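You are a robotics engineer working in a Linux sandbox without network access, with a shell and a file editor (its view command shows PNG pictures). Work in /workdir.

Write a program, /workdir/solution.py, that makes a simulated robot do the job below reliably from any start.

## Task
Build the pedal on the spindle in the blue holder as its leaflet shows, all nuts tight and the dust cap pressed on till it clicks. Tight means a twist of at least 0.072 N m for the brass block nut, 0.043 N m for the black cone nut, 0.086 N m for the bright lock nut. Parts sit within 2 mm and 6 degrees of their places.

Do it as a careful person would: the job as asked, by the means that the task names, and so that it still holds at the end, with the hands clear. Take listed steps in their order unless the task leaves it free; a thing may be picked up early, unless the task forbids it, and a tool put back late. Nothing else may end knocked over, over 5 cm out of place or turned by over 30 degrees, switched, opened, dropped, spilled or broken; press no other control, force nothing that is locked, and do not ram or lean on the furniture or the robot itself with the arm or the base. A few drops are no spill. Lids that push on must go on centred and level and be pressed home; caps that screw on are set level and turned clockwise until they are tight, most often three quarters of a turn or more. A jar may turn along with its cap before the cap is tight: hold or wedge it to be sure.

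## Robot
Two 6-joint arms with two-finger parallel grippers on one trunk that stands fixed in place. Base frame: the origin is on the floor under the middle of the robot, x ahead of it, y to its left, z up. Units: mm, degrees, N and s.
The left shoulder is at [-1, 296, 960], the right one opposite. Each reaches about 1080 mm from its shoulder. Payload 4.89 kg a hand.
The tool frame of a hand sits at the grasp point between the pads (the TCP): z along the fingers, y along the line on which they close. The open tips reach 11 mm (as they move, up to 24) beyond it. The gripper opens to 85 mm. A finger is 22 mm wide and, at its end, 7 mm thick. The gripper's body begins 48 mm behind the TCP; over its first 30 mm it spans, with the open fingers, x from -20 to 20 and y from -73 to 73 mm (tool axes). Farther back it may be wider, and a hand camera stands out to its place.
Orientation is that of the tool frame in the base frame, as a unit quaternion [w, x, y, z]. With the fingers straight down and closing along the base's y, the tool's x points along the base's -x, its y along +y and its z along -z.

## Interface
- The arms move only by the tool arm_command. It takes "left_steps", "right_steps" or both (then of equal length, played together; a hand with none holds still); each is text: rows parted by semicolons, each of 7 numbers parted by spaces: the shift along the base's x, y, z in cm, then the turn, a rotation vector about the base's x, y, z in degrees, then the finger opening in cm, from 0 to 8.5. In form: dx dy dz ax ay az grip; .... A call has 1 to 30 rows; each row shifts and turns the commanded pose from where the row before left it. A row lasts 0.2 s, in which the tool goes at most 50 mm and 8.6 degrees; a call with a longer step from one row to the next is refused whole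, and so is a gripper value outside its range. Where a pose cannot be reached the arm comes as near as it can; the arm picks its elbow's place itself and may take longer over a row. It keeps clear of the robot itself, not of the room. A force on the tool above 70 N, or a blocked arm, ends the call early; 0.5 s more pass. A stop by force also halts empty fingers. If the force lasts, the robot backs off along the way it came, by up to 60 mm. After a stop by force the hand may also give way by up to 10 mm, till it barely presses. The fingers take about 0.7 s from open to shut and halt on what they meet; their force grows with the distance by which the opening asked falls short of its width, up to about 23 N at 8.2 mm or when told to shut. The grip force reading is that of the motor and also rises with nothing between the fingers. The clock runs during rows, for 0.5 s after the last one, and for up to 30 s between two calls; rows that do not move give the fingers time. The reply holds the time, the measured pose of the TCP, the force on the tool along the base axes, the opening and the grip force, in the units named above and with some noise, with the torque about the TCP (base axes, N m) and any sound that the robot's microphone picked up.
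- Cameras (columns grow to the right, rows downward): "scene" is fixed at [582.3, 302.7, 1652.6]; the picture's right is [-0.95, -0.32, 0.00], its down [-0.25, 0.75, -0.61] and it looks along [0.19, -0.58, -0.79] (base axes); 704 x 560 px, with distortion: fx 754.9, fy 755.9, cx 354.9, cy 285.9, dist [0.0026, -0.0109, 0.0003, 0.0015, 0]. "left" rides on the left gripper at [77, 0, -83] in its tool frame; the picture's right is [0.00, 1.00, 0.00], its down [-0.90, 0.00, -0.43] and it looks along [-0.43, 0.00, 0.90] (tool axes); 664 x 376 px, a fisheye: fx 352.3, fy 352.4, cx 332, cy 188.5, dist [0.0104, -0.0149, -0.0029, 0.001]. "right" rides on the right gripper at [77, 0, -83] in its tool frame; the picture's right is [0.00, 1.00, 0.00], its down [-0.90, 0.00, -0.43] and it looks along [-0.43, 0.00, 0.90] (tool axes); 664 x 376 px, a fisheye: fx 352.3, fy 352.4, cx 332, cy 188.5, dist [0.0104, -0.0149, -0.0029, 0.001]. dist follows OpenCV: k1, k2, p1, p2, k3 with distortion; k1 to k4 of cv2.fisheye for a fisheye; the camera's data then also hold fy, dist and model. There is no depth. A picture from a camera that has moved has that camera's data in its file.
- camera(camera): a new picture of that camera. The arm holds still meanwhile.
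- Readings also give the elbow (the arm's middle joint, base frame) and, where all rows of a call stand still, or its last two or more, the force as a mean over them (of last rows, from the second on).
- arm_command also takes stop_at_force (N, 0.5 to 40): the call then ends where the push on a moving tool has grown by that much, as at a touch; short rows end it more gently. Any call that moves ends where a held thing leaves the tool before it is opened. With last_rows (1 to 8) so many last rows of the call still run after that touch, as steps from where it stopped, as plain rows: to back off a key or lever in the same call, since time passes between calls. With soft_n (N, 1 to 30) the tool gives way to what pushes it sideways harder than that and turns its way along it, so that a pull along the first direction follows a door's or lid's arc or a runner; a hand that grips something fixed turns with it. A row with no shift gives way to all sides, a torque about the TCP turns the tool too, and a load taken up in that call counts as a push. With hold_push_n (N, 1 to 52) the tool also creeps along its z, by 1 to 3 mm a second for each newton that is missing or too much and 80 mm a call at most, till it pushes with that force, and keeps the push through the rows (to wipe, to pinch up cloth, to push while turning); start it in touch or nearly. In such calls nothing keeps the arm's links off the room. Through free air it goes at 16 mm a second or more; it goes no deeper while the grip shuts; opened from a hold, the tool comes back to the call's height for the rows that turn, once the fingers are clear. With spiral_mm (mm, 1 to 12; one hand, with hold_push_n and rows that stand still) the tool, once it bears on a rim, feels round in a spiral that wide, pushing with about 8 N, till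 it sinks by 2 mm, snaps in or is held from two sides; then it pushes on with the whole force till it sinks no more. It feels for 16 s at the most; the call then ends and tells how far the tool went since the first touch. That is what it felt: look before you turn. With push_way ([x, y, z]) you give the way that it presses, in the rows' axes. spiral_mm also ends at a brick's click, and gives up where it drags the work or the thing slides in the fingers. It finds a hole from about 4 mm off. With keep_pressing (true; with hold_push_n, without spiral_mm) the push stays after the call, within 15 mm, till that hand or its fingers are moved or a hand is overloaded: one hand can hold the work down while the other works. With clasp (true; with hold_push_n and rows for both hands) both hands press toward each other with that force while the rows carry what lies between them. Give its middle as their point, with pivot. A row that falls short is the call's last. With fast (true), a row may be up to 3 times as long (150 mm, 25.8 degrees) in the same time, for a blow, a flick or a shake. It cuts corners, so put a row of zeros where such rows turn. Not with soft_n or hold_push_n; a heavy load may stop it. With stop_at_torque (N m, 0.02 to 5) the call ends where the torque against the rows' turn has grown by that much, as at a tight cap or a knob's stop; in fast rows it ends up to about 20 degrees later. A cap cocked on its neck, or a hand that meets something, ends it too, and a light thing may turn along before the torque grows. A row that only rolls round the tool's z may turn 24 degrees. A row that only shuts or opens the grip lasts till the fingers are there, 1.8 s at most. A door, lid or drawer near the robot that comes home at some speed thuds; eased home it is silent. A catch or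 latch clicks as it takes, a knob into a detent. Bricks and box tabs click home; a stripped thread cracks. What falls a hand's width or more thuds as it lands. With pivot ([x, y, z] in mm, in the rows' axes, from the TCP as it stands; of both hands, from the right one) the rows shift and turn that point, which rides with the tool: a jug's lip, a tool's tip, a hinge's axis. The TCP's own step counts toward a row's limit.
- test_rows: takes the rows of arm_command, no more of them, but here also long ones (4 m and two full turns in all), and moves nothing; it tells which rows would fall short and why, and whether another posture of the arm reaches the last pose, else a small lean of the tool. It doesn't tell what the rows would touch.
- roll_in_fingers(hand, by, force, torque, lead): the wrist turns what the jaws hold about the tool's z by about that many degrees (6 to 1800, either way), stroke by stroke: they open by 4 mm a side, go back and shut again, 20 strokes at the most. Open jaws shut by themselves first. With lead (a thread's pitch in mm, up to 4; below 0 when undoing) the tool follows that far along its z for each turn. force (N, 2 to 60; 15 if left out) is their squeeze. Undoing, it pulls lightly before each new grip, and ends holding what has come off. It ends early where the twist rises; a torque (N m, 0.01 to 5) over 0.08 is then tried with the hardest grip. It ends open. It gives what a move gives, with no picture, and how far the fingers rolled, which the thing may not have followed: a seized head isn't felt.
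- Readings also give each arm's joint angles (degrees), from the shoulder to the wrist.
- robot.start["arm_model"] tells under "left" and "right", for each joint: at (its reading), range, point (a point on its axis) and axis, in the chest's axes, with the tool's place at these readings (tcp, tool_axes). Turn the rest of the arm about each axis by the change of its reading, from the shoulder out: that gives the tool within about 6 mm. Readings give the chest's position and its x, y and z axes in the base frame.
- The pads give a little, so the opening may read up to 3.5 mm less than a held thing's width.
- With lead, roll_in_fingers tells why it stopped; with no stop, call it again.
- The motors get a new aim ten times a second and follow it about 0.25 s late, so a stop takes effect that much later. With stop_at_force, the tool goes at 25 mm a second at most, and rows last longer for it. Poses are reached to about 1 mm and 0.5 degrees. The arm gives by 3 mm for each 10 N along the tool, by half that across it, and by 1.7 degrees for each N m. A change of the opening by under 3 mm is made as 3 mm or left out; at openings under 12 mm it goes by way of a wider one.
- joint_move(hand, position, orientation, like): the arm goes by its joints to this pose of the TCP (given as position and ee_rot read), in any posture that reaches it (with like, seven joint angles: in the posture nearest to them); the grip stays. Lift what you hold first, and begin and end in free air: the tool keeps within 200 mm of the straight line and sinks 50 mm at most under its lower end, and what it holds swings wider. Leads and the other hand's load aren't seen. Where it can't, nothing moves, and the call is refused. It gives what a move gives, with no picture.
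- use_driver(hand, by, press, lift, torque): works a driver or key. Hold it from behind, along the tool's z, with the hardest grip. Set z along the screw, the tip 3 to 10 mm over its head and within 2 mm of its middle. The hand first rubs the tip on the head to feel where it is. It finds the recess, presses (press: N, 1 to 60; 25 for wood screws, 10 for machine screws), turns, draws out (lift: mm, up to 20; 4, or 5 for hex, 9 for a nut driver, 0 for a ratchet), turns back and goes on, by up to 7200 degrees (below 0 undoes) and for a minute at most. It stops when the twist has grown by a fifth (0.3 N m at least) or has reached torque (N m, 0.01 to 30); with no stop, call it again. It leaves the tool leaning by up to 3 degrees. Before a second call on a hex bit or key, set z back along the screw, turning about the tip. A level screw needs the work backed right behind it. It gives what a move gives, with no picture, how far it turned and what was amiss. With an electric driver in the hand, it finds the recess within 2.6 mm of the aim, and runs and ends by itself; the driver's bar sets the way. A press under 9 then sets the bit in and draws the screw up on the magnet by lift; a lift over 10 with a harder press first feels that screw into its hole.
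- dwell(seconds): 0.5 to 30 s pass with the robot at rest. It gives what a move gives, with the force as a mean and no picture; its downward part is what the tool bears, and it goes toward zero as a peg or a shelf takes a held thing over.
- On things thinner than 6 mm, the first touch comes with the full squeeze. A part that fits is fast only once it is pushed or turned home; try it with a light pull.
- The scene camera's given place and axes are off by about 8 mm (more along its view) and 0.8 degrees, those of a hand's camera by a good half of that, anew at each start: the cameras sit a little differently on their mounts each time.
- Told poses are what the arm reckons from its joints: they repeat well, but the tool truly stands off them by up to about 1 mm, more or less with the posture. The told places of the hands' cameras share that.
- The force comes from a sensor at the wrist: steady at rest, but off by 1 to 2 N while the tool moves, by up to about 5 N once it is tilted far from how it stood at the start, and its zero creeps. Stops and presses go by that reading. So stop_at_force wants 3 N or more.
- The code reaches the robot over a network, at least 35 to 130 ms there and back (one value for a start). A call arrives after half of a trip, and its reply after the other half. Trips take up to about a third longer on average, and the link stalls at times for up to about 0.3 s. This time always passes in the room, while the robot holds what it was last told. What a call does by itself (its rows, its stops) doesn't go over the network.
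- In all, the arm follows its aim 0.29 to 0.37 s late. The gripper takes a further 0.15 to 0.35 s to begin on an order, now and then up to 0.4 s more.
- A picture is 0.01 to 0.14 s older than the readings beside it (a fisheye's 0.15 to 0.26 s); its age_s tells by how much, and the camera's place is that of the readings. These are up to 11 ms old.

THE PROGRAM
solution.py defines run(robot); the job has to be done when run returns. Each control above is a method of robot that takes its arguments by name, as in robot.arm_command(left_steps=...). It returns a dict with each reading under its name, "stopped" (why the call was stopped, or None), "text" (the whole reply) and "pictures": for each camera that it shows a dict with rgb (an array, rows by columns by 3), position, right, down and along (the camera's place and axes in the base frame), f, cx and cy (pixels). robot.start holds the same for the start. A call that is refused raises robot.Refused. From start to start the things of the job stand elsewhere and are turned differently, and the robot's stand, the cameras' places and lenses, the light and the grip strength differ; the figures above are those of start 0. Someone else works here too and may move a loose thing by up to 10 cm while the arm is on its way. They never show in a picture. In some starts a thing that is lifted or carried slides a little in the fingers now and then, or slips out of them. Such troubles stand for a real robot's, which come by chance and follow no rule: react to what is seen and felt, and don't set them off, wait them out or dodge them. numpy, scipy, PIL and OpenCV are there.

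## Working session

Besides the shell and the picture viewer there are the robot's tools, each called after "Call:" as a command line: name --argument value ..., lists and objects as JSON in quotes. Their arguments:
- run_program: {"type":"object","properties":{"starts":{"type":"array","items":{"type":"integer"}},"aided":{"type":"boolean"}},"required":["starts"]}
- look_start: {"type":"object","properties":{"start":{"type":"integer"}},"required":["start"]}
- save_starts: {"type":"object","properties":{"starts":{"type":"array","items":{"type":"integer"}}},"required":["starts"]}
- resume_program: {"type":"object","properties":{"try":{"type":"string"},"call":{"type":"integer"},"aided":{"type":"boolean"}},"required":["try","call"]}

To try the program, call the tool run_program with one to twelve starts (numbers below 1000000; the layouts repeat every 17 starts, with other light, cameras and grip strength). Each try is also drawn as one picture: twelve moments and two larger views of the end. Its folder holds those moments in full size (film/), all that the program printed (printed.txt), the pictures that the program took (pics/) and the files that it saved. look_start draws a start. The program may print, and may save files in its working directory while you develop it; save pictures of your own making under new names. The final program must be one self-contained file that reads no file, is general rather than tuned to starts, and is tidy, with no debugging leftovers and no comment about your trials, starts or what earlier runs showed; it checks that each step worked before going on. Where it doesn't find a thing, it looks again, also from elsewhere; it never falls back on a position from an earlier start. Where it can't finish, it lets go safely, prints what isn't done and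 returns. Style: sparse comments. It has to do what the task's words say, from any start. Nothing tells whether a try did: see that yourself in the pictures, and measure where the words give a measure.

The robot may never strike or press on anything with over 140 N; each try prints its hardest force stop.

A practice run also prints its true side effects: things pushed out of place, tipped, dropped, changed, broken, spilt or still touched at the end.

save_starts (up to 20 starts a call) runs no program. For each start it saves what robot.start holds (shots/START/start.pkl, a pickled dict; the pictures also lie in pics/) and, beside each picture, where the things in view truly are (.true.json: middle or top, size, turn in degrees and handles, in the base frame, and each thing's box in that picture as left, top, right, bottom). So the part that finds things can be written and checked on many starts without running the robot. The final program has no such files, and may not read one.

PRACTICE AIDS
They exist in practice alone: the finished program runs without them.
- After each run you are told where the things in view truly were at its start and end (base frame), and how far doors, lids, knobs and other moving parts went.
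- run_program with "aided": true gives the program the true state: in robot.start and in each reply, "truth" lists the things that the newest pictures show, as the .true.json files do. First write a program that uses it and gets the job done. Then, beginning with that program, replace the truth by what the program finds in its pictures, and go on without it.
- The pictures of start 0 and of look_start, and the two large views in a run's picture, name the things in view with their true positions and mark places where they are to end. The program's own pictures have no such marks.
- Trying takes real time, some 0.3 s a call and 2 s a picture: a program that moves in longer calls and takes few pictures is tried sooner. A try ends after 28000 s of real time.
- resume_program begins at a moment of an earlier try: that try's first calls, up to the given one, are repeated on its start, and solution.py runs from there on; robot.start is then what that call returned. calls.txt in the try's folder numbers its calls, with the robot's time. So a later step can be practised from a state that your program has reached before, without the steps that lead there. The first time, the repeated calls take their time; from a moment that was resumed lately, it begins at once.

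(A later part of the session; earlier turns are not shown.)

```bash
cd /workdir; cat dev/p91_hand.py
```

```text
# ---------------------------------------------------------------- taking hold

# Width between the pads, height of the hold on the part, and how far a pad reaches below that height.
RING_HOLDS = {SEAL: (22, 2, 4), CAGE: (16.4, 1.8, 4), LOWER_CUP: (22, 0.9, 4), UPPER_CUP: (22, 10.1, 4),
              WASHER: (15.8, 1, 4), BRASS_NUT: (11, 5.5, 4.8), CONE_NUT: (13, 6.5, 4.8), LOCK_NUT: (12, 4.5, 4.2)}
PINCH_LEANS = (0, -10, 10, -22, 22, -35, 35, -48, 48, -60, 60, -72, 72)


class Grasp:
    """A way to hold a part: the tool's pose G in the part's frame. A shallow one is made by feeling for the ground."""

    def __init__(self, G, width, cost, shallow=False):
        self.G, self.width, self.cost, self.shallow = G, width, cost, shallow
        self.pitch = np.degrees(np.arctan2(-G[2, 0], -G[2, 2]))


def level_grasp(width, height, depth, yaw, lean, cost=0.0, shallow=False):
    """A hold on an upright part at height, with the pads' lowest corner depth below that."""
    slant = np.radians(abs(lean))
    inset = min(depth / (2 * np.sin(slant) + 1e-6), 11)
    back = min((depth - inset * np.sin(slant)) / np.cos(slant), 25)
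    G = pose(height * Z, hand_rot(yaw, lean)) @ pose([np.sign(lean) * (inset - 11), 0, back - pad_tip(width)])
    return Grasp(G, width, cost, shallow)


@functools.cache
def upright_grasps(shape):
    if shape in RING_HOLDS:
        width, height, depth = RING_HOLDS[shape]
        leans = ((-35, 0), (-28, 2), (-43, 2), (-52, 5), (-18, 6), (0, 8), (-62, 9), (-70, 10))
        yaws = range(0, 360, 60 if shape in NUTS else 15)
        reach = min(depth, height - 0.9) if shape in NUTS else depth
        found = [level_grasp(width, height, reach, yaw, lean, cost) for yaw in yaws for lean, cost in leans]
        if shape in NUTS:
            found += [level_grasp(width, height - 1.5, depth + 1.2, yaw, lean, cost - 0.5) for yaw in yaws for lean, cost in leans]
        elif shape is not UPPER_CUP:
            found += [level_grasp(width, 1.8, 0.8, yaw, lean, 12 - lean / 6, True) for yaw in yaws for lean in (0, -10, -18, -26, -38)]
        return found
    leans = (0, -15, 15, -30, 30, -45, -60)
    if shape is PLATE:
        return ([level_grasp(27.8, 1.3, 4.2, yaw, lean, abs(lean + 30) / 10) for yaw in (0, 180) for lean in leans[:6]]
                + [level_grasp(27.8, 2, 1, yaw, lean, 10 + abs(lean) / 6, True) for yaw in (0, 180) for lean in (0, -12, 12, -30)])
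    sides, heights, depth = {
        BARREL: ([(16, yaw) for yaw in range(0, 360, 15)], (72, 50), 14),
        CAP: ([(25.8, yaw) for yaw in range(0, 360, 15)], (14, 11), 9),
        FRAME: ([(57.6, 90), (57.6, 270)], (70, 60, 45, 30), 9),
        BLOCK: ([(24.6, 0), (21.6, 90), (24.6, 180), (21.6, 270)], (58, 66, 41), 12)}[shape]
    return [level_grasp(width, height, depth, yaw, lean, abs(lean + 10 * (shape is BARREL)) / 10 + abs(height - heights[0]) / 15)
            for (width, yaw), height, lean in itertools.product(sides, heights, leans)]


def pinch_lines(shape):
    """Where a part can be pinched: the width there, the point between the pads, the line's direction and a cost."""
    def across(width, heights, yaws=range(0, 180, 15), cost=0.0, at=0 * X):
        return [(width, at + z * Z, rz(yaw) @ Y, cost + number / 2) for number, z in enumerate(heights) for yaw in yaws]

    ends = [(shape.size[2], shape.middle, Z, 1.5)]
    if shape in NUTS:
        flats, heights = RING_HOLDS[shape][0], (shape.middle[2], shape.size[2] - 1.5)
        return across(flats, heights, (0, 60, 120)) + across(flats * 1.15, heights, (30, 90, 150), 1) + ends
    if shape in (LOWER_CUP, UPPER_CUP):
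        return ends + [line for width, z, cost in ((22, 0.9, 0), (18.8, 5, 0.5), (11.8, 9.8, 1))
                       for line in across(width, [z if shape is LOWER_CUP else 11 - z], cost=cost)]
    if shape is FRAME:
        return (across(57.6, (60, 45, 70, 33, 24), [90]) + [(2.6, np.array([x, y, 3.7]), Z, 3) for x, y in ((0, 12), (0, -12), (16, 6), (-16, 6), (16, -6), (-16, -6))]
                + [line for x in (-BOLT, BOLT) for line in across(5.6, (30, 50, 70), (0, 90), 5, x * X)])
    if shape is PLATE:
        return across(27.8, [2], [0]) + across(72, [2], [90], 3) + across(20, [2], [0], 2, BOLT * X) + across(20, [2], [0], 2, -BOLT * X)
    if shape is BLOCK:
        return ends + [line for width, yaw in ((24.6, 0), (21.6, 90)) for edge in (0, 6, -6)
                       for line in across(width, (58, 68, 41, 25, 13), [yaw], abs(edge) / 2, rz(yaw) @ X * edge)]
    heights = {BARREL: (70, 55, 40, 25, 10), CAP: (15, 10, 5)}.get(shape, [max(shape.middle[2], 1.6)])
    return across(shape.size[0], heights) + ends


def pinches(shape, T, floor):
    """Grasps for a part in any pose T, with the pads as deep as the floor under it allows."""
    found, back, rim = [], inv(T), place(T, shape.rim)
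    for width, point, line, cost in pinch_lines(shape):
        point, line, tip = place(T, point), T[:3, :3] @ line, pad_tip(width)
        ledges = (abs((rim - point) @ line) > width / 2 + 1) & (rim[:, 2] < point[2]) & (norm(np.cross(rim - point, line)) < 12)
        ground = rim[ledges, 2].max(initial=floor)
        for y, lean in itertools.product((line, -line), PINCH_LEANS) if abs(line[2]) < 0.5 else ():
            R = hand_rot(bearing(y) - 90, lean)
            R = swing(R[:, 1], y) @ R
            for aside in (0, -5, 5, -8.5, 8.5):
                most = (point[2] - ground - 1 - 11 * abs(R[2, 0]) - aside * R[2, 0] - abs(y[2]) * (width / 2 + 7)) / -R[2, 2]
                for depth in [min(most, 9)] * int(most > 0.5) + [2.5] * int(most > 5):
                    G = back @ pose(point, R) @ pose([-aside, 0, depth - tip])
                    q = place(inv(G), shape.rim)
                    if not ((abs(q[:, 0]) < 12) & (q[:, 2] < tip + 0.5) & (abs(q[:, 1]) > width / 2 + 1)).any():
                        found.append(Grasp(G, width, cost + 4 / (depth + 0.5) + aside ** 2 / 30 + abs(lean) / 40, most < 2 and ground == floor))
    return found


def tilt_of(shape, down):
    tilt = angle_between(down, -Z)
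    return np.minimum(tilt, 180 - tilt) if shape in REVERSIBLE else tilt


@functools.cache
def release_poses():
    return np.array([pose(R=hand_rot(0, lean)) for lean in range(-72, 73)])


def release(shape, hold, width):
    """How best to put a held part down so that it ends up upright: cost, its pose when let go and once settled."""
    hands, boxes = release_poses(), hand_boxes(width + 7)
    poses = hands @ hold
    downs = -poses[:, 2, :3]
    rests = shape.settled(downs)
    lowest = lambda T, P: (T[:, 2, :3] @ P.T).min(1) + T[:, 2, 3]
    part, pads, body = lowest(poses, shape.rim), lowest(hands, corners(boxes[:2])), lowest(hands, corners(boxes[2:]))
    drop, topple, tilt = np.maximum(part - pads, 0), angle_between(downs, rests), tilt_of(shape, rests)
    unsure = ndimage.maximum_filter1d(tilt, 21) - ndimage.minimum_filter1d(tilt, 21) > 20
    cost = tilt / 6 + topple / 15 + drop / 2.5 + abs(np.arange(-72, 73)) / 60
    cost[(body < np.minimum(part, pads) + 2) | (topple > 45) | (drop > 10)] = np.inf
    cost[((tilt < 45) & ((topple > 2) | (drop > 2)) if max(shape.size) > 75 else unsure)] = np.inf
    k = np.argmin(cost)
    there = shifted(poses[k], -place(poses[k], shape.middle) * [1, 1, 0] - min(part[k], pads[k]) * Z)
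    return cost[k], there, resting(shape, swing(poses[k, :3, :3] @ rests[k], -Z) @ poses[k, :3, :3])


def stretch(T, way, length, step=6.0):
    return np.array([shifted(T, way * d) for d in np.linspace(0, length, int(np.ceil(length / step)) + 1)])


def hand_yaw(T):
    return bearing(np.cross(T[:3, 1], Z))


class Handler(Worker):
    def way_in(self, part, grasp, others):
        """How to come at a part with a grasp, clear of the other things' points: (cost, opening, way out), or None."""
        world, T = self.world, part.T @ grasp.G
        if T[2, 2] > -0.28 or abs(T[2, 1]) > 0.5 or world.clearance(T, grasp.width + 4, others) < 0.3 or world.room(T) < 0:
            return None
        everything = np.vstack([others, place(part.T, part.shape.skin).astype(np.float32)])
        for gap, extra in ((5, 0), (3, 1), (2, 3)):
            opening = min(grasp.width + 2 * gap, 85)
            for way in (Z, -T[:3, 2]):
                path = stretch(T, way, 45)
                least = world.clearance(path, opening, everything, floor=0.8)
                if least >= 0.8:
                    out = stretch(shifted(T, 4 * Z), way, 56)
                    if min(world.room(path).min(), world.room(out).min()) >= 0 and world.clearance(out, grasp.width, others, floor=0.8) >= 0.8:
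                        return extra + max(0, 2.5 - least) + max(0, 20 - world.room(T)) / 10 + 5 * abs(T[2, 1]), opening, way
        return None

    def choose(self, part, options, onward):
        """Of the options (cost, the part's pose, grasp), the best that can take the part and for which onward has a plan."""
        best, known, start = None, {}, part.T
        others = self.world.points([part])
        others = others[norm(others - part.middle) < 340]
        for cost, part.T, grasp in sorted(options, key=lambda option: option[0]):
            if cost == np.inf or best and cost + min(plan[0] for plan in known.values() if plan) >= best[0]:
                break
            key = tuple((rz(-hand_yaw(grasp.G) * (part.shape in ROUND + NUTS)) @ grasp.G[:3]).round(1).flat)
            way = self.way_in(part, grasp, others) if known.get(key, True) else None
            if way and key not in known:
                known[key] = onward(inv(grasp.G), grasp.width)
            if way and known[key]:
                cost += way[0] + known[key][0] + abs(wrap(hand_yaw(part.T @ grasp.G) - 90)) / 120
                if best is None or cost < best[0]:
                    best = cost, part.T, grasp, way[1], way[2]
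        part.T = best[1] if best else start
        print('  choose', part.name, len(options), best and (round(best[0], 1), best[2].width, 'pitch', round(best[2].pitch), 'on pad', (place(inv(best[2].G), part.shape.middle) - Z * pad_tip(best[2].width)).round(1), round(hand_yaw(part.T @ best[2].G)), best[3], best[4]))  #dbg
        return best and best[2:]

    def way_to_use(self, part, onward):
        """A grasp with which a part can go straight to its place."""
        shape = part.shape
        if part.T[2, 2] > 0.99:
            return self.choose(part, [(grasp.cost, part.T, grasp) for grasp in upright_grasps(shape)], onward)
        ends = [part.T, part.T @ end_for_end(shape)][:(shape in TALL) * (1 + (shape in REVERSIBLE))]
        return self.choose(part, [(grasp.cost + abs(grasp.pitch) / 10, T, grasp) for T in ends for grasp in pinches(shape, T, self.floor_under(part))
                                  if abs(grasp.G[2, 1]) < 0.01 and -73 < grasp.pitch < 33 and grasp.width > 10], onward)

    def way_to_shift(self, part):
        """A grasp with which a part can be put on the free table, as nearly upright as may be."""
        grasps = pinches(part.shape, part.T, self.floor_under(part)) + upright_grasps(part.shape) * int(part.T[2, 2] > 0.99)
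        options = [(grasp.cost + release(part.shape, inv(grasp.G), grasp.width)[0], part.T, grasp) for grasp in grasps]
        return self.choose(part, options, lambda hold, width: self.way_to_rest(part, hold, width))

    def way_to_drag(self, part):
        """How to draw a hemmed-in part into the open with the shut fingertips on its top: the hand's pose, way in and shift."""
        world, skin, P = self.world, place(part.T, part.shape.skin), self.world.points([part])
        P = P[norm(P - part.middle) < 340]
        low, high = skin[:, 2].min(), skin[:, 2].max()
        obstacles, ways = cKDTree(P[P[:, 2] > low + 1]), []
        for heading in range(0, 360, 30) if high - low < 30 else ():
            way = world.site[:3, :3] @ rz(heading) @ X
            gaps = [obstacles.query(skin + d * way)[0].min() for d in range(0, 41, 4)]
            if min(gaps) > min(gaps[0], 2) - 0.7 and gaps[-1] > gaps[0]:
                ways.append((gaps[-1], way))
        for _, way in sorted(ways, key=lambda found: -found[0]):
            tops = skin[skin[:, 2] > high - 0.8]
            tops = [T[:3, 3] for T in distinct(map(pose, tops[np.argsort(norm(tops - part.middle - 2 * way))]), 0 * Z, 2.5, 12)]
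            for top, lean, yaw in itertools.product(tops, (0, -25, 25, -42, 42, -52, -61), (0, 30, -30, 60, -60, 90, -90, 180)):
                T = pose(top, hand_rot(bearing(way) + yaw + 180 * (lean > 0), lean)) @ pose([-11 * np.sign(lean), 0, -pad_tip(0)])
                for back in (Z, -T[:3, 2]):
                    path = np.concatenate([stretch(T, back, 40), stretch(T, way, 40), stretch(shifted(T, 40 * way), Z, 30)])
                    if world.room(path).min() >= 0 and world.clearance(path, 0, P, floor=0.8) >= 0.8:
                        return T, back, 40 * way
        return None

    def drag(self, part, T, way, shift):
        arm, part.doubtful = self.arm, True
        arm.fingers(0)
        self.travel(shifted(T, 40 * way))
        self.close_in(shifted(T, 3 * Z), way, 37)
        touched = arm.shift(-6 * Z, step=0.8, stop_at_force=3)
        print('  drag', part.name, bool(touched), arm.p - T[:3, 3], shift, angle_between(T[:3, 2], -Z))  #dbg
        if touched and abs(arm.p[2] - T[2, 3]) < 2.5:
            arm.shift(shift, step=3, hold_push_n=4, push_way=[0, 0, -1])
            part.T = shifted(part.T, shift)
            part.T = shifted(part.T, Z * (self.floor_under(part) - place(part.T, part.shape.rim)[:, 2].min()))
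            way = Z
        arm.shift(30 * way, step=10)

    def floor_under(self, part):
        return self.world.support(place(part.T, part.shape.rim)).min()

    def close_in(self, T, way, distance, force=6):
        """Comes to T against way from distance away, in shorter and shorter legs that trim the sideways error."""
        for left in [d for d in (9, 2.5) if d < distance - 2] + [0]:
            if self.arm.line(shifted(T, way * left), step=5 if left > 5 else 1.3, stop_at_force=force):
                return False
        return True

    def grips(self):
        return self.arm.width > self.arm.grip + 2.5

    def check_grip(self):
        if not self.grips():
            raise Slipped('the %s has left the fingers' % self.held.name)

    def pick(self, part, grasp, opening, way):
        arm, shape = self.arm, part.shape
        checked, part.doubtful = part.checked, True
        arm.fingers(opening)
        self.travel(shifted(part.T @ grasp.G, way * 45))
        view = self.look()
        T, score = fit(shape, part.T, [view], upright_freedom(1.5, 0, 2 * (shape not in ROUND)), fineness(shape))
        print('  pre', part.name, T[:3, 3] - part.T[:3, 3], round(score, 2))  #dbg
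        show('pre ' + part.name, view, [(shape, T)])  #dbg
        if score > 0.3 and norm(T[:3, 3] - part.T[:3, 3]) < (2 if checked else 4):
            part.T = T
        elif not checked or score < 0.2:
            raise Failed('the %s is not seen where it was' % part.name)
        goal = part.T @ grasp.G
        if not self.close_in(goal, way, 45) and norm(arm.p - goal[:3, 3]) > 2:
            arm.shift(30 * way, step=10)
            raise Failed('the hand met something on its way to the ' + part.name)
        if grasp.shallow:
            arm.fingers(grasp.width + 4)
            arm.shift(-3 * Z, step=0.5, stop_at_force=3)
        self.hold = inv(arm.T) @ part.T
        arm.fingers(max(grasp.width - 9, 0))
        arm.feel()
        print('  width', arm.width, grasp.width, arm.p - goal[:3, 3], arm.force)  #dbg
        if abs(arm.width - grasp.width) > 2.6:
            arm.fingers(opening)
            arm.shift(45 * way, step=10)
            raise Failed('the fingers did not get the ' + part.name)
        point = place(grasp.G, [0, 0, pad_tip(grasp.width)])
        R = swing(self.hold[:3, :3] @ grasp.G[:3, 1], Y) @ self.hold[:3, :3]
        self.hold = pose(place(self.hold, point) * [1, 0, 1] - R @ point, R)
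        self.held, self.grasp = part, grasp
        if arm.shift(4 * Z + 6 * way, step=3, stop_at_force=20) or arm.shift(50 * way, step=12):
            self.check_grip()
            raise Failed('the %s is caught' % part.name)
        self.check_grip()

    def measure_hold(self, view):
        """Finds how the held part lies between the fingers, which may have let it slide."""
        self.check_grip()
        shape, side = self.held.shape, view.tool[:3, 1]
        P, ahead = view.tool @ self.hold, unit(np.cross(side, Z))
        long = shape in TALL + (PLATE,)
        near = freedom([0.6 * side, 1.2 * ahead], [1.2 * side] * long + [Z] * (shape is PLATE))
        wide = freedom([0.6 * side, 3 * ahead] + [3 * Z] * (shape in TALL), [5 * side] + [4 * Z] * (shape is PLATE))
        Q, score = fit(shape, P, [view], near, fineness(shape))
        slid, slid_score = fit(shape, P, [view], wide, fineness(shape), rounds=3, tries=60)
        axes = np.array([ahead, side, Z]).T  #dbg
        print('  inhand', *[x for A, s in ((Q, score), (slid, slid_score)) for x in ((place(A, shape.middle) - place(P, shape.middle)) @ axes, (turn_of(A[:3, :3] @ P[:3, :3].T) @ axes)[1:].round(1), round(s, 2))])  #dbg
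        if slid_score > max(score + 0.1, 0.4):
            Q = slid
        self.hold = inv(view.tool) @ Q
        return Q

    def let_go(self, T):
        self.arm.fingers(self.grasp.width + 7)
        self.held.T, self.held = T, None

    def way_to_rest(self, part, hold, width):
        """Where on the free table a part held so can be put down: (cost, its poses when let go and once settled), or None."""
        world = self.world
        cost, there, rest = release(part.shape, hold, width)
        hand, P = there @ inv(hold), world.points([part])
        upright = tilt_of(part.shape, -rest[2, :3]) < 20
        heading = 90 - hand_yaw(hand) if upright else 90 - bearing(rest[:, 2])
        for number, spot in enumerate(world.free_spots(part)[:10] if cost < np.inf else ()):
            for yaw in heading + np.array([0, -90, 180, 90] if upright else [0, 45, -45, 90, 180, -90]):
                at = pose(spot, rz(yaw))
                T = shifted(at @ hand, Z)
                if world.room(stretch(T, Z, 60)).min() > 10 and world.clearance(stretch(T, -T[:3, 2], 40), width + 7, P, floor=0.5) >= 0.5:
                    return number / 10, at @ there, at @ rest
        return None

    def set_down(self):
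        """Puts the held part on a free spot, upright if it can, where it can be taken afresh."""
        arm, part = self.arm, self.held
        plan = self.way_to_rest(part, self.hold, self.grasp.width)
        if plan is None:
            raise Failed('there is no spot to put the %s down' % part.name)
        self.travel(shifted(plan[1], 28 * Z) @ inv(self.hold))
        view = self.look()
        Q = self.measure_hold(view)
        show('stand', view, [(part.shape, Q)])  #dbg
        arm.line(shifted(plan[1], 14 * Z) @ inv(self.hold), step=4, stop_at_force=3)
        touched = arm.line(shifted(plan[1], -9 * Z) @ inv(self.hold), step=1.2, stop_at_force=3)
        print('  set', bool(touched), (arm.T @ self.hold)[:3, 3] - plan[1][:3, 3], 'tilt', angle_between(plan[1][:3, 2], Z).round(), angle_between(plan[2][:3, 2], Z).round())  #dbg
        self.check_grip()
        self.let_go(plan[2])
        arm.shift(-40 * arm.T[:3, 2], step=10)
        part.doubtful = True

    def fetch(self, part, onward=None):
        """Takes a part with a hold for which onward has a plan, after putting it right on the table if need be.

        Without onward it only gets the part to stand upright."""
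        for _ in range(7):
            if self.held:
                self.set_down()
            part.checked = part.T is None or part.doubtful
            if part.checked:
                self.locate(part)
            if onward is None and part.T[2, 2] > 0.97:
                return None
            plan = onward and self.way_to_use(part, onward)
            if plan:
                return self.pick(part, *plan)
            plan = self.way_to_shift(part)
            if plan:
                self.pick(part, *plan)
                continue
            plan = onward and self.way_to_drag(part)
            if not plan:
                part.doubtful = True
                break
            self.drag(part, *plan)
        raise Failed('the %s cannot be reached' % part.name)

    def withdraw(self):
        """After a mishap: takes note of a lost part and raises the hand clear of the work."""
        arm, world = self.arm, self.world
        arm.feel()
        if self.held and not self.grips():
            self.held.T, self.held = None, None
        lowest = arm.p[2] - 25 if self.held is None else place(arm.T @ self.hold, self.held.shape.skin)[:, 2].min()
        rise = world.table + SPINDLE_TOP + 12 - lowest
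        if rise > 0:
            path = stretch(arm.T, Z, rise)
            ways = [T for T, room in zip(path, np.minimum.accumulate(world.room(path))) if room > -5] or [arm.T]
            if arm.line(ways[-1], step=5, stop_at_force=15) and not self.held:
                arm.shift(-30 * arm.T[:3, 2], step=5, stop_at_force=15)
        if self.held and not self.grips():
            self.held.T, self.held = None, None
```

```bash
cd /workdir; cat dev/p0_head.py dev/p1_arm.py dev/p4_kit.py dev/p7_world.py
```

```text
"""Builds the rubber-block pedal on the spindle in the blue holder, with the right arm and its hand camera."""
import functools
import itertools
import re

import cv2
import numpy as np
from scipy import ndimage
from scipy.optimize import least_squares
from scipy.spatial import ConvexHull, cKDTree
from scipy.spatial.transform import Rotation as Rot

X, Y, Z = np.eye(3)
DOWN = np.diag([-1.0, 1.0, -1.0])


class Failed(Exception):
    """Something went wrong that may go right at another attempt."""


class Slipped(Failed):
    """The held part has left the fingers."""


class Hopeless(Exception):
    """The job cannot be finished."""


class Lost(Hopeless):
    """A part is nowhere to be seen on the bench."""


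# ---------------------------------------------------------------- geometry

def unit(v):
    v = np.asarray(v, float)
    return v / (np.linalg.norm(v, axis=-1, keepdims=True) + 1e-12)


def norm(v):
    return np.linalg.norm(v, axis=-1)


def turn(degrees):
    return Rot.from_rotvec(np.asarray(degrees, float), degrees=True).as_matrix()


def turn_of(R):
    return Rot.from_matrix(R).as_rotvec(degrees=True)


def rz(degrees):
    return turn(Z * degrees)


def wrap(angle, period=360.0):
    return (angle + period / 2) % period - period / 2


def bearing(v):
    return np.degrees(np.arctan2(v[..., 1], v[..., 0]))


def angle_between(a, b):
    return np.degrees(np.arccos(np.clip(np.sum(unit(a) * unit(b), -1), -1, 1)))


def swing(a, b):
    """The shortest rotation that takes direction a to direction b."""
    axis = np.cross(a, b)
    if norm(axis) < 1e-9:
        axis = np.cross(a, X if abs(a[0]) < 0.9 else Y)
    return turn(unit(axis) * angle_between(a, b))


def pose(p=(0, 0, 0), R=np.eye(3)):
    T = np.eye(4)
    T[:3, :3], T[:3, 3] = R, p
    return T


def inv(T):
    return pose(-T[:3, :3].T @ T[:3, 3], T[:3, :3].T)


def place(T, P):
    return np.asarray(P, float) @ T[:3, :3].T + T[:3, 3]


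def shifted(T, d):
    return pose(T[:3, 3] + d, T[:3, :3])


def hand_rot(yaw=0.0, pitch=0.0):
    """Fingers down, the camera looking toward yaw; pitch tips the fingers that way."""
    return rz(yaw) @ turn(-Y * pitch) @ DOWN


def grid(*axes):
    return np.stack(np.meshgrid(*axes, indexing='ij'), -1)


def sphere(count):
    """Evenly spread directions, from up to down."""
    k = np.arange(count) + 0.5
    z = 1 - 2 * k / count
    return np.column_stack([np.sqrt(1 - z * z) * np.cos(2.4 * k), np.sqrt(1 - z * z) * np.sin(2.4 * k), z])


def sample(image, uv):
    """Bilinear values of an image at pixel places of any shape; zero outside."""
    flat = np.asarray(uv, np.float32).reshape(-1, 2)
    width = min(max(len(flat), 1), 4096)
    padded = np.concatenate([flat, np.zeros((-len(flat) % width if len(flat) else 1, 2), np.float32)])
    out = cv2.remap(image, padded.reshape(-1, width, 2), None, cv2.INTER_LINEAR)
    return out.reshape((-1,) + image.shape[2:])[:len(flat)].reshape(np.shape(uv)[:-1] + image.shape[2:])


# ---------------------------------------------------------------- the arm

class Kinematics:
    """Closed-form joint angles and link places of a six-joint arm, elbow up."""

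    def __init__(self, start, side):
        model = start['arm_model'][side]
        chest = pose(start['chest position'], np.array(start['chest axes']).T)
        base, shoulder, _, elbow, wrist1, wrist2, wrist3 = place(chest, model['point'])
        across = unit(chest[:3, :3] @ model['axis'][1])
        flat = lambda v: norm(v - across * (v @ across))
        self.base = np.array([base[0], base[1], shoulder[2]])
        self.upper, self.fore = flat(elbow - shoulder), flat(wrist1 - elbow)
        self.offset = (wrist2 - base) @ across
        self.fore_offset = (wrist1 - base) @ across
        self.link = np.array(model['axis'][5]) @ (wrist2 - wrist3)
        self.hand = norm(place(chest, model['tcp']) - wrist3) + 100.0
        self.range = np.array(model['range'], float)[[0, 1, 3, 4, 5, 6]]

    def solve(self, T):
        """For tool poses (..., 4, 4): joint angles, spare reach, and the elbow and wrist places."""
        x, z = T[..., :3, 0], T[..., :3, 2]
        centre = T[..., :3, 3] - self.hand * z
        d = centre - self.base
        q1 = np.arctan2(d[..., 1], d[..., 0]) - np.arcsin(np.clip(self.offset / norm(d[..., :2]), -1, 1))
        ahead = np.stack([np.cos(q1), np.sin(q1), 0 * q1], -1)
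        across = np.cross(Z, ahead)
        back = unit(np.cross(across, z))
        wrist2 = centre + self.link * back
        r, h = np.sum((wrist2 - self.base) * ahead, -1), (wrist2 - self.base)[..., 2]
        span = np.hypot(r, h)
        bend = np.arccos(np.clip((span ** 2 - self.upper ** 2 - self.fore ** 2) / (2 * self.upper * self.fore), -1, 1))
        lean = np.arctan2(r, h) - np.arctan2(self.fore * np.sin(bend), self.upper + self.fore * np.cos(bend))
        pitch = np.arctan2(-back[..., 2], -np.sum(back * ahead, -1))
        q5 = np.arccos(np.clip(np.sum(across * z, -1), -1, 1))
        q6 = np.arctan2(np.sum(np.cross(back, x) * z, -1), np.sum(back * x, -1))
        joints = np.degrees(np.stack([q1, lean, bend, lean + bend + pitch, q5, q6], -1))
        side = self.base + self.fore_offset * across
        elbow = side + self.upper * (np.sin(lean)[..., None] * ahead + np.cos(lean)[..., None] * Z)
        wrist1 = side + r[..., None] * ahead + h[..., None] * Z
        return joints, self.upper + self.fore - span, (elbow, wrist1, wrist2, centre, across)

    def reaches(self, T):
        joints, spare, _ = self.solve(T)
        inside = (joints > self.range[:, 0] + 6) & (joints < self.range[:, 1] - 10)
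        return (spare > 8) & inside.all(-1) & (abs(joints[..., 4] - 90) < 70)

    def path(self, A, B, step=35.0, step_turn=7.0):
        """Poses from A to B on a straight line, turning the way round that the last joint allows."""
        leans, yaws = [], []
        for T in (A, B):
            lean = swing(-Z, T[:3, 2])
            joints = self.solve(T)[0]
            guess = joints[0] - joints[5]
            leans.append(turn_of(lean))
            yaws.append(guess + wrap(bearing(-(lean.T @ T[:3, 0])) - guess))
        angle = np.hypot(norm(leans[1] - leans[0]), yaws[1] - yaws[0]) * 1.1
        count = int(max(1, np.ceil(norm(B[:3, 3] - A[:3, 3]) / step), np.ceil(angle / step_turn)))
        s = np.linspace(0, 1, count + 1)[:, None]
        out = np.tile(np.eye(4), (count + 1, 1, 1))
        out[:, :3, 3] = A[:3, 3] * (1 - s) + B[:3, 3] * s
        out[:, :3, :3] = turn(leans[0] * (1 - s) + leans[1] * s) @ turn(Z * (yaws[0] * (1 - s) + yaws[1] * s)) @ DOWN
        return out


class Arm:
    def __init__(self, robot, side):
        self.robot, self.side = robot, side
        self.kin, self.clicked = Kinematics(robot.start, side), False
        self.take(robot.start)
        self.grip = min(self.width, 85.0)

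    def take(self, reply):
        s = self.side
        w, x, y, z = reply[s + '_ee_rot']
        self.T = pose(reply[s + '_position'], Rot.from_quat([x, y, z, w]).as_matrix())
        self.width = reply[s + '_gripper_width']
        self.force = np.array(reply.get(s + '_mean force', reply[s + '_wrist_force']), float)
        self.moment = np.array(reply[s + '_moment'], float)
        self.joints = reply[s + '_joint angles']
        heard = ' '.join(line for line in reply['text'].splitlines() if line.startswith('heard'))
        for sound in re.findall('snap|click|pop', heard):
            self.clicked = sound != 'pop'
        return reply.get('stopped')

    @property
    def p(self):
        return self.T[:3, 3].copy()

    def rows(self, shifts, turns=None, grip=None, **options):
        """Plays rows of shifts (mm) and turns (degrees); returns why it stopped, or None."""
        if grip is not None:
            self.grip = float(np.clip(grip, 0, 85))
        shifts = np.reshape(shifts, (-1, 3))
        turns = np.zeros_like(shifts) if turns is None else np.reshape(turns, (-1, 3))
        table = np.column_stack([shifts / 10, turns, np.full(len(shifts), self.grip / 10)])
        for first in range(0, len(table), 30):
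            text = '; '.join(' '.join('%.4f' % v for v in row) for row in table[first:first + 30])
            stopped = self.take(self.robot.arm_command(**{self.side + '_steps': text}, **options))
            if stopped:
                return stopped
        return None

    def follow(self, poses, **options):
        turns = turn_of(poses[1:, :3, :3] @ poses[:-1, :3, :3].transpose(0, 2, 1))
        return self.rows(np.diff(poses[:, :3, 3], axis=0), turns, **options)

    def line(self, T, step=35.0, **options):
        return self.follow(self.kin.path(self.T, T, step), **options)

    def shift(self, d, step=35.0, **options):
        count = max(1, int(np.ceil(norm(d) / step)))
        return self.rows(np.tile(np.asarray(d) / count, (count, 1)), **options)

    def spin(self, degrees, step=23.5, **options):
        """Turns the upright hand about itself, anticlockwise as seen from above."""
        count = max(1, int(np.ceil(abs(degrees) / step)))
        return self.rows(np.zeros((count, 3)), np.tile(Z * degrees / count, (count, 1)), **options)

    def fingers(self, opening):
        if abs(opening - self.grip) > 0.1:
            self.rows(np.zeros(3), grip=opening)

    def feel(self):
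        self.rows(np.zeros((2, 3)))
        return self.force


# ---------------------------------------------------------------- the kit (each part's z runs up its bore from its underside)

BOLT = 26.0
_half = np.vstack([arc(10, -90, 90, 9, (BOLT, 0)), arc(14, 45.6, 134.4, 7)])
PLATE_OUTLINE = np.vstack([_half, -_half])
SEAL = Shape(tube(7.5, 11, 0, 4))
CAGE = Shape(tube(4.8, 8.4, 0, 3.6))
CUP_PROFILE = np.array([(8.6, 0), (11, 0), (11, 1.8), (9.4, 1.8), (9.4, 6.1), (5.9, 6.1), (5.9, 11), (4.8, 11), (4.8, 4.6), (8.6, 4.6)])
LOWER_CUP = Shape(Lathe(CUP_PROFILE))
UPPER_CUP = Shape(Lathe(CUP_PROFILE[::-1] * [1, -1] + [0, 11]))
WASHER = Shape(tube(3.9, 8, 0, 2))
BRASS_NUT = Shape(Prism(hexagon(11), 0, 8, [(0, 0, 2.8)]))
CONE_NUT = Shape(Prism(hexagon(13), 0, 9, [(0, 0, 3.8)]))
LOCK_NUT = Shape(Prism(hexagon(12), 0, 6, [(0, 0, 3.7)]))
BARREL = Shape(tube(6.5, 8, 0, 80))
CAP = Shape(Lathe([(11.6, 0), (12.9, 0), (12.9, 17.5), (11.4, 22.7), (0, 24.3), (0, 23), (10.5, 21.5), (11.6, 17.5)]))
PLATE = Shape(Prism(PLATE_OUTLINE, 0, 2.6, [(0, 0, 9.9), (BOLT, 0, 3), (-BOLT, 0, 3)]))
FRAME = Shape(Prism(PLATE_OUTLINE, 2.4, 5, [(0, 0, 9.9)]),
              *[solid for x in (-BOLT, BOLT)
                for solid in (rod(4, 0, 2.4, (x, 0)), box(5.6, 5.6, 5, 80, (x, 0)), rod(2.5, 80, 99.5, (x, 0)))])
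BOLT_TIPS = {side: Shape(rod(1.65, 99.4, 99.5, (side * BOLT, 0))) for side in (-1, 1)}
BOLT_TIPS[0] = BOLT_TIPS[-1] + BOLT_TIPS[1]
BLOCK = Shape(Loft((chamfered(16.8, 18, 2), 0), (chamfered(21, 24.4, 2.8), 6.8),
                   (chamfered(21, 24.4, 2.8), 74.8), (chamfered(16.8, 18, 2), 81.6)))

ROUND = (SEAL, CAGE, LOWER_CUP, UPPER_CUP, WASHER, BARREL, CAP)
NUTS = (BRASS_NUT, CONE_NUT, LOCK_NUT)
TALL = (FRAME, BARREL, BLOCK, CAP)
REVERSIBLE = (SEAL, CAGE, WASHER, BARREL, BLOCK, PLATE) + NUTS

SHOULDER, SPINDLE_TOP = 118.6, 146.0
SPINDLE = Shape(Lathe([(0, 25), (11.4, 25), (11.4, 29.4), (6.9, 29.4), (6.9, 33.2), (4.2, 33.2), (4.2, SHOULDER),
                       (3.5, SHOULDER), (3.5, SPINDLE_TOP - 1), (2.6, SPINDLE_TOP), (0, SPINDLE_TOP)]))
SPINDLE_TIP = Shape(rod(2.6, SPINDLE_TOP - 0.1, SPINDLE_TOP))
HOLDER_BLOCK = Shape(box(94.6, 58.4, 0, 25))
HOLDER = SPINDLE + HOLDER_BLOCK + Shape(*[box(17.8, 34.4, 0, 5, (x, 0)) for x in (-56.2, 56.2)],
                                        *[rod(4.5, 5, 7, (x, 0)) for x in (-57, 57)],
                                        *[rod(2.1, 25, 37, (x, y)) for x in (-28, 28) for y in (-13.2, 13.2)])
BOARD = Shape(box(260, 180, 0, 9))

# Each board's stands, and the parts on them: name, shape and place on the board.
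SMALL_BOARD_PARTS = [('dust seal', SEAL, pose([-95, -64, 17])), ('ball cage', CAGE, pose([-95, 1, 17])),
                     ('ball cage', CAGE, pose([30, 65, 17])), ('lower cup', LOWER_CUP, pose([-32, -64, 17])),
                     ('upper cup', UPPER_CUP, pose([-32, 1, 13])), ('washer', WASHER, pose([30, -65, 17])),
                     ('cone nut', CONE_NUT, pose([30, 0, 17], rz(90))), ('lock nut', LOCK_NUT, pose([95, -55, 17], rz(90)))]
SMALL_BOARD_STANDS = Shape(*[rod(radius, 9, T[2, 3], T[:2, 3])
                             for (_, _, T), radius in zip(SMALL_BOARD_PARTS, (9.5, 7, 7, 10, 5.5, 5.5, 5.5, 5.5))])
LARGE_BOARD_PARTS = [('barrel', BARREL, pose([-44, -61.3, 12])), ('end plate', PLATE, pose([27, 34.7, 18], rz(90))),
                     ('brass nut', BRASS_NUT, pose([-99, 65.7, 17], rz(90))), ('brass nut', BRASS_NUT, pose([-99, 5.7, 17], rz(90)))]
LARGE_BOARD_STANDS = Shape(*[rod(10, 9, 12, (x, -61.3)) for x in (-44, 21, 100)], *[rod(2.6, 12, 28, (x, -61.3)) for x in (21, 100)],
                           *[box(32, 6, 9, 18, (x, y)) for x in (27, 98) for y in (18.3, 51.8)],
                           *[rod(5, 9, 17, (-99, y)) for y in (5.7, 65.7)])
BOARDS = [(SMALL_BOARD_STANDS, SMALL_BOARD_PARTS), (LARGE_BOARD_STANDS, LARGE_BOARD_PARTS)]
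LEAFLET_LEAN = 30.0


# ---------------------------------------------------------------- keeping clear of things

class Part:
    def __init__(self, name, shape, T):
        self.name, self.shape, self.T = name, shape, T
        self.fitted = self.doubtful = self.checked = False

    @property
    def middle(self):
        return place(self.T, self.shape.middle)


@functools.lru_cache(200)
def hand_boxes(opening):
    """Low and high corners, in the tool frame, of boxes that cover the gripper and its camera."""
    half, tip = opening / 2, pad_tip(opening)
    elbow, knuckle = np.array([55.2 + 7 * np.sqrt(opening / 85), -63.5 - 0.28 * opening]), np.array([half + 25.7, tip - 51])
    finger = [(11, half, half + 7, tip - 38, tip), (8, half + 7, half + 12, tip - 45, tip - 6),
              (20.5, half - 1, half + 31, -60, tip - 39), (20.5, max(half - 10, 0), half + 31, -60, -38),
              (15, 30, elbow[0] + 9, -98, elbow[1])]
    finger += [(15, y - 9, y + 9, z - 9, z + 9) for y, z in np.linspace(elbow, knuckle, 5)]
    boxes = [((-x, min(s * y0, s * y1), z0), (x, max(s * y0, s * y1), z1)) for x, y0, y1, z0, z1 in finger for s in (-1, 1)]
    boxes += [((-21, -44, -80), (21, 44, -47)), ((-33, -44, -100), (33, 44, -79)), ((-41, -41, -150), (41, 41, -98)),
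              ((-59, -20, -122), (-34, 20, -79)), ((65, -17, -112), (99, 17, -79)), ((37, -11, -128), (82, 11, -97))]
    return np.array(boxes, float)


def corners(boxes):
    return np.concatenate([np.stack([boxes[:, i, 0], boxes[:, j, 1], boxes[:, k, 2]], -1)
                           for i, j, k in itertools.product((0, 1), repeat=3)])


class World:
    """What stands where, and how clear of it the arm would be."""
    FAR = 15.0

    def __init__(self, kin):
        self.kin, self.holder, self.site, self.table = kin, None, None, None
        self.fixed, self.parts, self.boards, self.walls = [], [], [], []
        self.leaflets, self.tree_key, self.last_tree = np.zeros((0, 3)), None, None

    def support(self, P):
        """The height of the table, board or holder under points."""
        height = np.full(np.shape(P)[:-1], self.table)
        for shape, T in [(BOARD, T) for T in self.boards] + [(HOLDER_BLOCK, self.holder)]:
            over = shape.distance(place(inv(T), P) * [1, 1, 0] + 4 * Z) < 0
            height = np.where(over, self.table + shape.size[2], height)
        return height

    def solids(self, skip=()):
        return self.fixed + [(p.shape, p.T) for p in self.parts if p not in skip and p.T is not None]

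    def points(self, skip=()):
        P = np.vstack([place(T, shape.skin) for shape, T in self.solids(skip)] + [self.leaflets])
        return P[P[:, 2] > self.table + 1].astype(np.float32)

    def free_spots(self, part):
        """Places on the table in front of the holder, those with most room round them first."""
        spots = level_grid(self.site, np.arange(-320, -120, 45), np.arange(-90, 300, 45)).reshape(-1, 3)
        P = self.points([part])
        free = cKDTree(P[:, :2]).query(spots[:, :2])[0]
        tall = cKDTree(P[P[:, 2] > self.table + 27, :2]).query(spots[:, :2])[0]
        worth = np.minimum(free, 100) + np.minimum(tall, 170) - norm(spots - place(self.site, [-180, 60, 0])) / 5
        return [spots[i] for i in np.argsort(-worth) if free[i] > 62 and spots[i, 0] > 385]

    def tree(self):
        """A search tree of the points of all things, built anew when a part has moved."""
        key = tuple(np.round(p.middle / 2).tobytes() for p in self.parts if p.T is not None), len(self.leaflets)
        if key != self.tree_key:
            self.tree_key, self.last_tree = key, cKDTree(self.points()[::2])
        return self.last_tree

    def room(self, poses):
        """How far the arm's links stay from the walls, the table and the things on it; negative out of reach."""
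        elbow, wrist1, wrist2, centre, _ = self.kin.solve(poses)[2]
        fore, along = unit(elbow - wrist1), poses[..., :3, 2]
        links = np.stack([elbow, wrist1, wrist2, centre, (wrist1 + wrist2) / 2, (wrist2 + centre) / 2, centre + 60 * along,
                          wrist1 + 70 * fore, wrist1 + 140 * fore, wrist1 + 210 * fore], -2)
        radii = np.array([66, 68, 66, 64, 54, 52, 52, 56, 56, 56])
        gap = np.minimum(links[..., 2] - self.table, self.tree().query(links, distance_upper_bound=110)[0]) - radii
        for inward, offset in self.walls:
            gap = np.minimum(gap, links @ inward - offset - 54)
        return np.where(self.kin.reaches(poses), gap.min(-1), -99)

    def clearance(self, poses, opening, P, load=None, floor=-99.0):
        """The least gap between the hand, with its load (shape, place in the hand), and the points P, table or walls."""
        boxes, least = hand_boxes(opening).astype(np.float32), self.FAR
        outer, low, high = corners(boxes), boxes[:, 0].min(0) - self.FAR, boxes[:, 1].max(0) + self.FAR
        for T in np.reshape(poses, (-1, 4, 4)):
            ends = place(T, outer)
            least = min([least, ends[:, 2].min() - self.table] + [(ends @ inward).min() - offset for inward, offset in self.walls])
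            q = (P - T[:3, 3].astype(np.float32)) @ T[:3, :3].astype(np.float32)
            near = q[(q[:, 2] < high[2]) & (q[:, 2] > low[2])]
            near = near[((near[:, :2] > low[:2]) & (near[:, :2] < high[:2])).all(1), None]
            if len(near):
                outside = np.maximum(boxes[:, 0] - near, near - boxes[:, 1])
                least = min(least, (norm(np.maximum(outside, 0)) + np.minimum(outside.max(-1), 0)).min())
            if load is not None:
                least = min(least, load[0].distance(place(inv(load[1]), q), self.FAR).min(),
                            place(T @ load[1], load[0].skin)[:, 2].min() - self.table)
            if least < floor:
                break
        return least
```

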